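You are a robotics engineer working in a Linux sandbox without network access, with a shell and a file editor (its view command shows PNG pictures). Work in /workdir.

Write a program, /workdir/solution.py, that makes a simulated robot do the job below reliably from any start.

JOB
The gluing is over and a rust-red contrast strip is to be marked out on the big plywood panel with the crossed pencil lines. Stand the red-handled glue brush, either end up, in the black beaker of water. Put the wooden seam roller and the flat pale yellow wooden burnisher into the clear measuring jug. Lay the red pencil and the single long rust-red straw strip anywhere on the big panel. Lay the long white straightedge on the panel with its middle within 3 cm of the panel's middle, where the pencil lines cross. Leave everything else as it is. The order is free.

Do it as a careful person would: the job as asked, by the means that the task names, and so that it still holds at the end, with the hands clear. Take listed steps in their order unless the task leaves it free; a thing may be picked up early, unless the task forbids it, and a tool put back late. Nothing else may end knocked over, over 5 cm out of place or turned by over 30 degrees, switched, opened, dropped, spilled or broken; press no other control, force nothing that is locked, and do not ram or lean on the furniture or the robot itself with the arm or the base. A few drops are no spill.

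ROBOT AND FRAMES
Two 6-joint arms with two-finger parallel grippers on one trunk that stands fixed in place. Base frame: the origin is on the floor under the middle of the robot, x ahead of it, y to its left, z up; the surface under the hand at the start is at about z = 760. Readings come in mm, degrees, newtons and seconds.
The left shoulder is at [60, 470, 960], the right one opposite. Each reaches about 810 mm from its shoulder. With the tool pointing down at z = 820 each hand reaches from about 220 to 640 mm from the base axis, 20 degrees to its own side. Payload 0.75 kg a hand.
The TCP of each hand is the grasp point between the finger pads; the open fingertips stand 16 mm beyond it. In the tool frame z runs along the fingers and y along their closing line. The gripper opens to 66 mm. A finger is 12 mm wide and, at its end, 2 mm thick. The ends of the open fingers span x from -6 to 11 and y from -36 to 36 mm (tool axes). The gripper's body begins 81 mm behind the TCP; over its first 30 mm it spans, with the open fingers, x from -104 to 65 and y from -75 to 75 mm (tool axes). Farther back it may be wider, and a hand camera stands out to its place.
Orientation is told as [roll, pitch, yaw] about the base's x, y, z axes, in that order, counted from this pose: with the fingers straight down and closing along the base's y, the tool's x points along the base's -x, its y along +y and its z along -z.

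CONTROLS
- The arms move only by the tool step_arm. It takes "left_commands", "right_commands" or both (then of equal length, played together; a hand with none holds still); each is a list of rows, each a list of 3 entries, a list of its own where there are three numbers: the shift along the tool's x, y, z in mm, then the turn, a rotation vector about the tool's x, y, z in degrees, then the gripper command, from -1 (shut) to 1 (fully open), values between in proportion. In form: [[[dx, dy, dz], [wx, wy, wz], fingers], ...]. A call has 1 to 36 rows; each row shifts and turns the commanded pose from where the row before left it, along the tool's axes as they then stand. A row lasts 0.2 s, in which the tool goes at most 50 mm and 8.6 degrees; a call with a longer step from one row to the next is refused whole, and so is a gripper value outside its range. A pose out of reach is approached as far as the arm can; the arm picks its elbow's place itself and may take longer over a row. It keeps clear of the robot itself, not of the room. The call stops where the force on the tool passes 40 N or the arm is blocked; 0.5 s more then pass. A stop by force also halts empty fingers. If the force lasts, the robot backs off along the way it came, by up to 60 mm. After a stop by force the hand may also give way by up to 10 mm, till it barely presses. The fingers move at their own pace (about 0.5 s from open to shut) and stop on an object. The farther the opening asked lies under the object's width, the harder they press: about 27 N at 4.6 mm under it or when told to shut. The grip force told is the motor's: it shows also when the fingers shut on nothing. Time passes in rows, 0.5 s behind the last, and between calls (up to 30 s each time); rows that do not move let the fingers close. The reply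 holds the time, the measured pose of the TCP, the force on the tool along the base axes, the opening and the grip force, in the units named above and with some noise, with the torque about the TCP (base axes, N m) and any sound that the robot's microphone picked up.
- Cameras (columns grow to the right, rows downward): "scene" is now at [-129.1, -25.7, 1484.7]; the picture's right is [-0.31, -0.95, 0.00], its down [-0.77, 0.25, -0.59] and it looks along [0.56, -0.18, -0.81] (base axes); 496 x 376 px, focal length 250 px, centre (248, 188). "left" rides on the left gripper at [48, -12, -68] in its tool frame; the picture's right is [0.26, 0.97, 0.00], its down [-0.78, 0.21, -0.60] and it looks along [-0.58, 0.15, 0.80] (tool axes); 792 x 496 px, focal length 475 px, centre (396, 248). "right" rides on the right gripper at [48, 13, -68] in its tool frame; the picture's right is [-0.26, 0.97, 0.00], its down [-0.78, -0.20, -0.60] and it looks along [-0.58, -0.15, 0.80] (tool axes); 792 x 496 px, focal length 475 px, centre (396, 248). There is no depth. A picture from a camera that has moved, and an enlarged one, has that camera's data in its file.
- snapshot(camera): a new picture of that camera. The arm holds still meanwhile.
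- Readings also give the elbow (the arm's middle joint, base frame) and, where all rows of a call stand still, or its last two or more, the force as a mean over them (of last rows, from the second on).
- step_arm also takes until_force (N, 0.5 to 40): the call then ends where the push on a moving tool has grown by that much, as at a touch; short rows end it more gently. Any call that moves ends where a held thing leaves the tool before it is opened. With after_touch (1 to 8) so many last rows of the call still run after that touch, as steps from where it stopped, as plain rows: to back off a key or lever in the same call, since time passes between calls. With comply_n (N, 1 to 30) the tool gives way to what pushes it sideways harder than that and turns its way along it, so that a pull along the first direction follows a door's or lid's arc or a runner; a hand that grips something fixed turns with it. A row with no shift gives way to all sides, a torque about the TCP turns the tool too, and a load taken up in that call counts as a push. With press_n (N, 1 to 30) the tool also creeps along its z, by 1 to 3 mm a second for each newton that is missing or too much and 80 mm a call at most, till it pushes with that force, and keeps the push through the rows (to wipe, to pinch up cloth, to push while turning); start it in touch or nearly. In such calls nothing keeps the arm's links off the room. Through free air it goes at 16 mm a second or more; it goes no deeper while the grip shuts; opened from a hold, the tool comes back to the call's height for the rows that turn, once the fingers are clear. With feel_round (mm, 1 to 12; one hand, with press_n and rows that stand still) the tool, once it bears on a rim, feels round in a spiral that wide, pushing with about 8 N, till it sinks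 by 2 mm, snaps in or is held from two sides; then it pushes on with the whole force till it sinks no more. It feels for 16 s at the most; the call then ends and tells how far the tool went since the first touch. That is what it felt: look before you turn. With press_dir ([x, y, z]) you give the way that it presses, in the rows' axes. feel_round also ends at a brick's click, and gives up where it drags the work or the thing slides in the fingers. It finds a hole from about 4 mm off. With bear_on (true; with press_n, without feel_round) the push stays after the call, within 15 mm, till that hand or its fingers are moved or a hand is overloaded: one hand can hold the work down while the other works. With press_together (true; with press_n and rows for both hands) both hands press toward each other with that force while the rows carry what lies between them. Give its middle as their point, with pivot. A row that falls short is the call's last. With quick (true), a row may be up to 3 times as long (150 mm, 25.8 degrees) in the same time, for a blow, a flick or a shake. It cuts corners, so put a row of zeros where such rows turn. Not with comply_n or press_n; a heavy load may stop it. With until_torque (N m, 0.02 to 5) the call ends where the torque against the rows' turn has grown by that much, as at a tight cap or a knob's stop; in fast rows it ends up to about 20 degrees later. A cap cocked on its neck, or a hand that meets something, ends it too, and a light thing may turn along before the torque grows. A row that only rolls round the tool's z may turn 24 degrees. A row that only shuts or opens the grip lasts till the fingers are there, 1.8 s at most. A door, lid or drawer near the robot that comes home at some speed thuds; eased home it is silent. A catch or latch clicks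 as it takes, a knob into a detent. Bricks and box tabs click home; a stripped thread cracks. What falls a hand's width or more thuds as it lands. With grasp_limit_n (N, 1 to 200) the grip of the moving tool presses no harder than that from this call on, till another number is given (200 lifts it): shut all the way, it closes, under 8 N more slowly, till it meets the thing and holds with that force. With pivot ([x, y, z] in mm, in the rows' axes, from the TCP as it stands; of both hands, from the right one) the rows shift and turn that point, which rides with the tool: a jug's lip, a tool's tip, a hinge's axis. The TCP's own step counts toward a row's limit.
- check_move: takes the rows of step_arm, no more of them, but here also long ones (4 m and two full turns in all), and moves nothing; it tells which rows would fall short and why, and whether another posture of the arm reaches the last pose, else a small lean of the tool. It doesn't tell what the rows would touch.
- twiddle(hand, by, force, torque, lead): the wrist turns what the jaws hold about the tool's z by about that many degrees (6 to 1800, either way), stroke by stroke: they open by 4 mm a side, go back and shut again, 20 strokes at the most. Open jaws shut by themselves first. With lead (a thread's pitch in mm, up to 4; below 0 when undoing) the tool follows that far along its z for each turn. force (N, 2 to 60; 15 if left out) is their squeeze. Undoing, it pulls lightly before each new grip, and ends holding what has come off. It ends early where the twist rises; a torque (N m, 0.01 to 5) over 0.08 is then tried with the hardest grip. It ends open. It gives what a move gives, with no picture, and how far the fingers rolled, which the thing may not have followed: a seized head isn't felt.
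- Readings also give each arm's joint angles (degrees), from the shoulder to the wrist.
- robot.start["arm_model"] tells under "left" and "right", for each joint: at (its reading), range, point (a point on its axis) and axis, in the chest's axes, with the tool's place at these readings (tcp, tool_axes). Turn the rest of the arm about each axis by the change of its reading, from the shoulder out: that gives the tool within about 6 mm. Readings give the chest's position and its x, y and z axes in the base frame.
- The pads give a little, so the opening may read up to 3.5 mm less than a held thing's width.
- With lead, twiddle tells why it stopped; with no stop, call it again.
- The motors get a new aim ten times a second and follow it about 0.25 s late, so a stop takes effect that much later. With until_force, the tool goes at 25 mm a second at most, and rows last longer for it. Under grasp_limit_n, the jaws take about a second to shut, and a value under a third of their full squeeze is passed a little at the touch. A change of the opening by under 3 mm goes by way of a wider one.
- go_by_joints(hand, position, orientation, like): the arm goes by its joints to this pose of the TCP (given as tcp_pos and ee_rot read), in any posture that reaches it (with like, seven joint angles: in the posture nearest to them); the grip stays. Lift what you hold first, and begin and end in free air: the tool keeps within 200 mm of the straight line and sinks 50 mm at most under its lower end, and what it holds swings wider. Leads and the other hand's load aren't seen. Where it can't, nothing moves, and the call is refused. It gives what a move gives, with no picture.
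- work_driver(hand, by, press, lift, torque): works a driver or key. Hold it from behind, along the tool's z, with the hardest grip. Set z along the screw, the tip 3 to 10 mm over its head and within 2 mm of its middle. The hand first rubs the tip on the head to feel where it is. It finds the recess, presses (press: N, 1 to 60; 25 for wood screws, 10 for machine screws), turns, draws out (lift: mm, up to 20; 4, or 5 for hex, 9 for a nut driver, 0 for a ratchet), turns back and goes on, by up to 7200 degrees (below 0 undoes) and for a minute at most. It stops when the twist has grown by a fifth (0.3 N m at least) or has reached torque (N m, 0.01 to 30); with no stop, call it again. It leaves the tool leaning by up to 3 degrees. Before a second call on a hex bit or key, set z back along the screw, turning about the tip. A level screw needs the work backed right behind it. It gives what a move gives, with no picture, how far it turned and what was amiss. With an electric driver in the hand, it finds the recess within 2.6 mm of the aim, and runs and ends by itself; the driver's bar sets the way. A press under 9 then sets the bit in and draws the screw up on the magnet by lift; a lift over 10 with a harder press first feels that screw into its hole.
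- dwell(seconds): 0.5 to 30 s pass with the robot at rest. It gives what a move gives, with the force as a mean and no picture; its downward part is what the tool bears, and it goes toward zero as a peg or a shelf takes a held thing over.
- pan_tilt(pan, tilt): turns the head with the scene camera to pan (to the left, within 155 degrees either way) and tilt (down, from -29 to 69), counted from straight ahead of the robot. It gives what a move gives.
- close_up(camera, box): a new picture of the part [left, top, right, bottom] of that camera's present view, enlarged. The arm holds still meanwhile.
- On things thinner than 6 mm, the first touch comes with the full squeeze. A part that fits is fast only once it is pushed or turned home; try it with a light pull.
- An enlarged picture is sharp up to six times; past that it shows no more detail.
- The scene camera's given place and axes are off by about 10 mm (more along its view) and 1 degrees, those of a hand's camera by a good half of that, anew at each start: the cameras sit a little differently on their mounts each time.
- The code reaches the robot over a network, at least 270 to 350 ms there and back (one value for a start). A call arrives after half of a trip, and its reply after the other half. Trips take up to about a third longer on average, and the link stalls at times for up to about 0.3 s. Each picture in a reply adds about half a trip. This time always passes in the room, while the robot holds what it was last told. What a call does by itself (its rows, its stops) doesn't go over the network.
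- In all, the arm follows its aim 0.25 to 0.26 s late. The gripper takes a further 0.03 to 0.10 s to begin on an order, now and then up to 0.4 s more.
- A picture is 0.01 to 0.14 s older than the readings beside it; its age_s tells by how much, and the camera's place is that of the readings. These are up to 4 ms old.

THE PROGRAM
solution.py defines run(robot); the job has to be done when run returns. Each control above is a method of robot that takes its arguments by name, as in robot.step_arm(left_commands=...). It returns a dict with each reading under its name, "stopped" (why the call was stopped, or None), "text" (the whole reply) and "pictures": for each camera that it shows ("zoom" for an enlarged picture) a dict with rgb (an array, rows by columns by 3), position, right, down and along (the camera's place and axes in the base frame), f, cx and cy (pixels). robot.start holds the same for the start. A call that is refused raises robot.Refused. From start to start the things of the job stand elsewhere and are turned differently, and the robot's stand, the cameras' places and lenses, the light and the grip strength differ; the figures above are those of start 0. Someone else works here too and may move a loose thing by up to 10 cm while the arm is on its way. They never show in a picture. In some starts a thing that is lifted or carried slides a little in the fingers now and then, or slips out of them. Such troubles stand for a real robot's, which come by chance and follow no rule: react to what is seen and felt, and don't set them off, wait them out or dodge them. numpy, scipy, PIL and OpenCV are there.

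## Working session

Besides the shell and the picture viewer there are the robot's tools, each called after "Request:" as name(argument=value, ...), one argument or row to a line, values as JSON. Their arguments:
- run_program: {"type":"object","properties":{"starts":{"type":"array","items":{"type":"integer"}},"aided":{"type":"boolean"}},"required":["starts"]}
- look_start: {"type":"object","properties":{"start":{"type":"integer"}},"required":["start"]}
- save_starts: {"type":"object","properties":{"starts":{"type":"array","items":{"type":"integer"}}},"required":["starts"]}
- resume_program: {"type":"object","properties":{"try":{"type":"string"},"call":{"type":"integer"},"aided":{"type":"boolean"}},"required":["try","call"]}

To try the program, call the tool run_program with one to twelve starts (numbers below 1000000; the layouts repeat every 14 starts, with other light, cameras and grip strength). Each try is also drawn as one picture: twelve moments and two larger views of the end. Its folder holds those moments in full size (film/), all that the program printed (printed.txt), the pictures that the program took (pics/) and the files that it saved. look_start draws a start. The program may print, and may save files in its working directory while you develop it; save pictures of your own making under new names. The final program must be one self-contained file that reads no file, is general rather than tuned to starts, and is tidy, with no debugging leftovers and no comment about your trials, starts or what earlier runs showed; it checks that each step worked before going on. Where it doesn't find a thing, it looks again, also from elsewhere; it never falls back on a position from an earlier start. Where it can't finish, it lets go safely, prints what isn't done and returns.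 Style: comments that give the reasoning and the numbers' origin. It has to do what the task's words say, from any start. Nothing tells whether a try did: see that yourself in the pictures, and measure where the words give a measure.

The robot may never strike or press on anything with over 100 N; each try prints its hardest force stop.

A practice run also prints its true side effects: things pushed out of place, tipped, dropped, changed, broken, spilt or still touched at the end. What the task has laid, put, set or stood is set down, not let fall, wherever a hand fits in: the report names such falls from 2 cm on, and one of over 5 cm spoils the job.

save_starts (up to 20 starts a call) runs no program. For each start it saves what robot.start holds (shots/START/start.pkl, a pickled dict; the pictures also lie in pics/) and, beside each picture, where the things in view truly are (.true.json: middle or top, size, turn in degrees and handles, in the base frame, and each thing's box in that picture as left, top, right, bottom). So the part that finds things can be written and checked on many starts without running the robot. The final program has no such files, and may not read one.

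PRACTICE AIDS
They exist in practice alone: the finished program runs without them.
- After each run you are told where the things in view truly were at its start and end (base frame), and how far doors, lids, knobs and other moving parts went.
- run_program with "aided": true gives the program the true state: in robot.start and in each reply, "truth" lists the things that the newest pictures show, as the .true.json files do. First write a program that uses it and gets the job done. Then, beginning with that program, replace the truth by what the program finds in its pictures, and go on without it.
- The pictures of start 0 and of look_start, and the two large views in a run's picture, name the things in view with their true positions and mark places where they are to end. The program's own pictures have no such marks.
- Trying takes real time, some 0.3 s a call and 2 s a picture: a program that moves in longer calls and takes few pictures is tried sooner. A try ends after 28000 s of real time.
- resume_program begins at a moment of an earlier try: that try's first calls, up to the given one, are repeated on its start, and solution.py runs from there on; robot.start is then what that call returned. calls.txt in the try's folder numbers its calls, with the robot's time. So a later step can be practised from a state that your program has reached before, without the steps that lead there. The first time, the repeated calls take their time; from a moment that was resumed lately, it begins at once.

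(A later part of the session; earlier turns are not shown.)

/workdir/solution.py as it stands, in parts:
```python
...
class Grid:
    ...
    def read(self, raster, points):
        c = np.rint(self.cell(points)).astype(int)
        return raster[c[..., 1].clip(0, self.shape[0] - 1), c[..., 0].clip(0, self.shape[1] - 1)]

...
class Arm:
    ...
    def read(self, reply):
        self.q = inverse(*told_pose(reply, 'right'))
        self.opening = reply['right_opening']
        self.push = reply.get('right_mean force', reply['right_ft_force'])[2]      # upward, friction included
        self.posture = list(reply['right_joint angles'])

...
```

View /workdir/view/a.png

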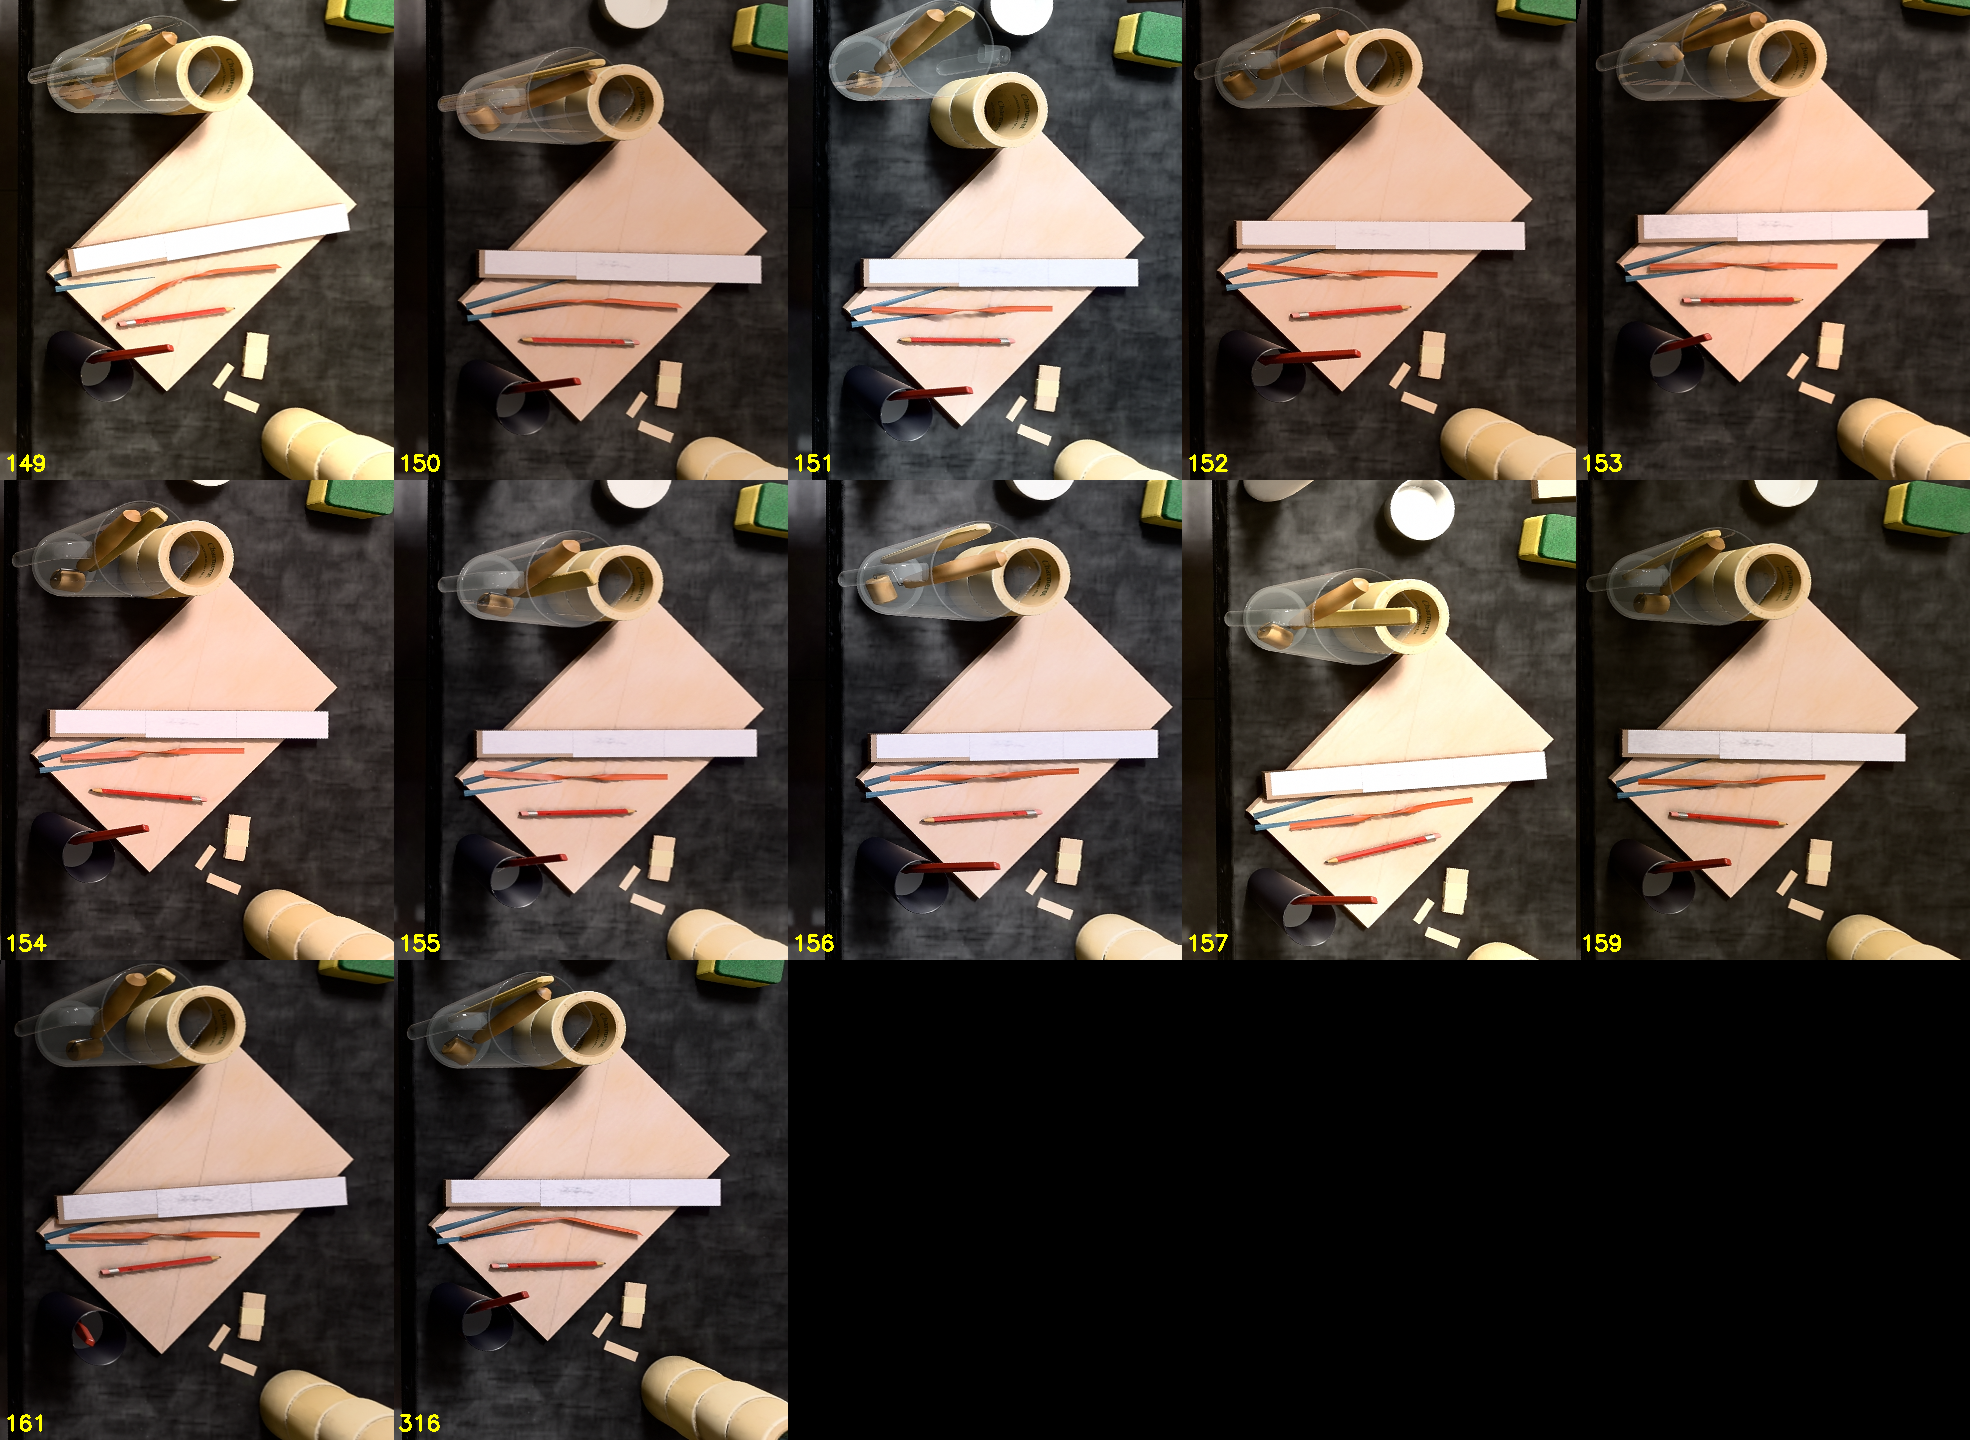

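```bash
cd /workdir; python - <<'E'
from PIL import Image
import glob
rows=[]
for s in (161,153):
    fs=sorted(glob.glob(f'runs/037_start{s}/pics/*_zoom.png'))[-6:]
    ims=[Image.open(f).convert('RGB') for f in fs]
    print(s,[i.size for i in ims])
    rows.append([i.resize((620,int(620*i.size[1]/i.size[0]))) for i in ims])
h=max(i.size[1] for r in rows for i in r)
o=Image.new('RGB',(620*3,h*4))
for k,r in enumerate(rows):
    for j,i in enumerate(r):
        o.paste(i,((j%3)*620,(k*2+j//3)*h))
o.save('view/final_check.png'); print(o.size)
E
ls runs/037_start161/pics | grep right.png | tail -12
```

```text
161 [(496, 376), (496, 376), (496, 376), (496, 376), (496, 376), (496, 376)]
153 [(496, 376), (496, 376), (496, 376), (496, 376), (496, 376), (496, 376)]
(1860, 1880)
191_right.png
203_right.png
208_right.png
221_right.png
235_right.png
241_right.png
248_right.png
259_right.png
266_right.png
280_right.png
309_right.png
333_right.png
```

View /workdir/view/final_check.png

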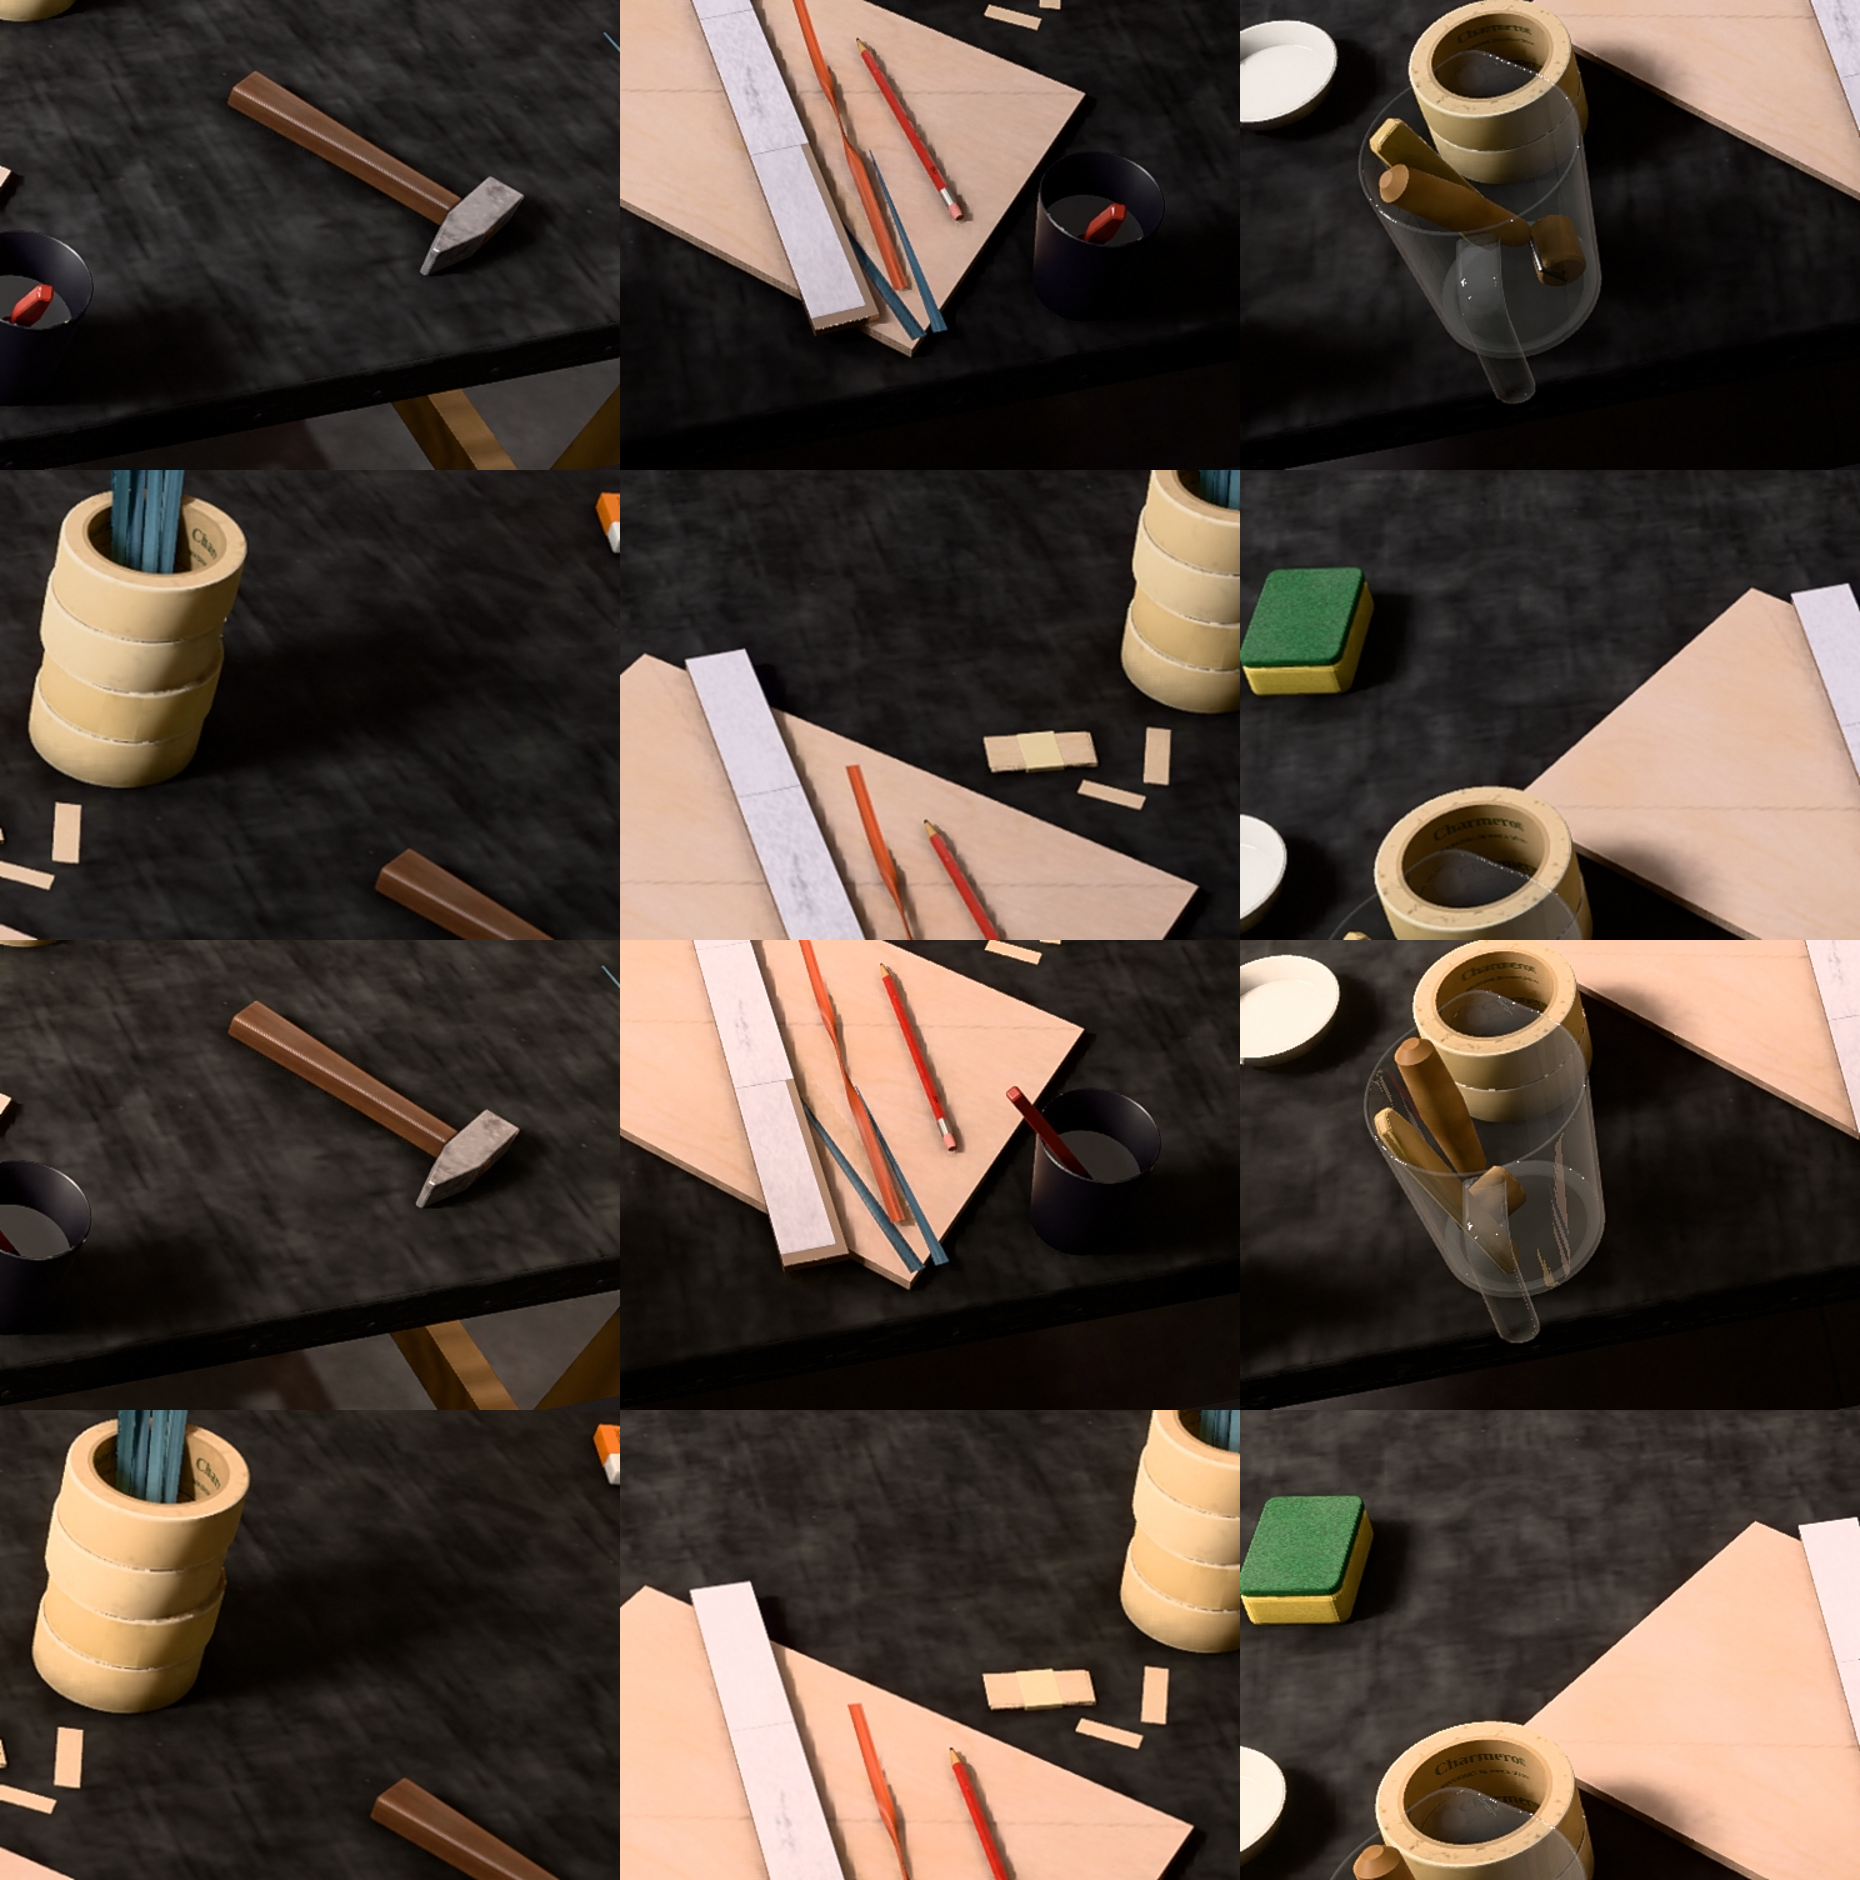

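```bash
cd /workdir; for d in runs/037_*; do echo "== $d: $(cmp -s $d/solution.py solution.py && echo same-program)"; cat $d/printed.txt; done; python -c "import ast;ast.parse(open('solution.py').read());print('parses')"
```

```text
== runs/037_start149: same-program
Looking again: the seam roller is not where it was seen
All six things are in their places.
== runs/037_start150: same-program
Looking again: the seam roller is not where it was seen
Looking again: the burnisher is not where it was seen
Looking again: the straightedge slipped out
All six things are in their places.
== runs/037_start151: same-program
All six things are in their places.
== runs/037_start152: same-program
All six things are in their places.
== runs/037_start153: same-program
Looking again: the glue brush is not where it was seen
Looking again: the rust straw is not where it was seen
All six things are in their places.
== runs/037_start154: same-program
All six things are in their places.
== runs/037_start155: same-program
Looking again: the glue brush slipped out
All six things are in their places.
== runs/037_start156: same-program
Looking again: the burnisher slipped out
Looking again: the burnisher slipped out
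All six things are in their places.
== runs/037_start157: same-program
Looking again: the seam roller is not where it was seen
All six things are in their places.
== runs/037_start159: same-program
Looking again: the seam roller is not where it was seen
Looking again: the straightedge slipped out
Looking again: the straightedge slipped out
All six things are in their places.
== runs/037_start161: same-program
Looking again: the burnisher slipped out
Looking again: the burnisher slipped out
All six things are in their places.
== runs/037_start316: same-program
All six things are in their places.
parses
```

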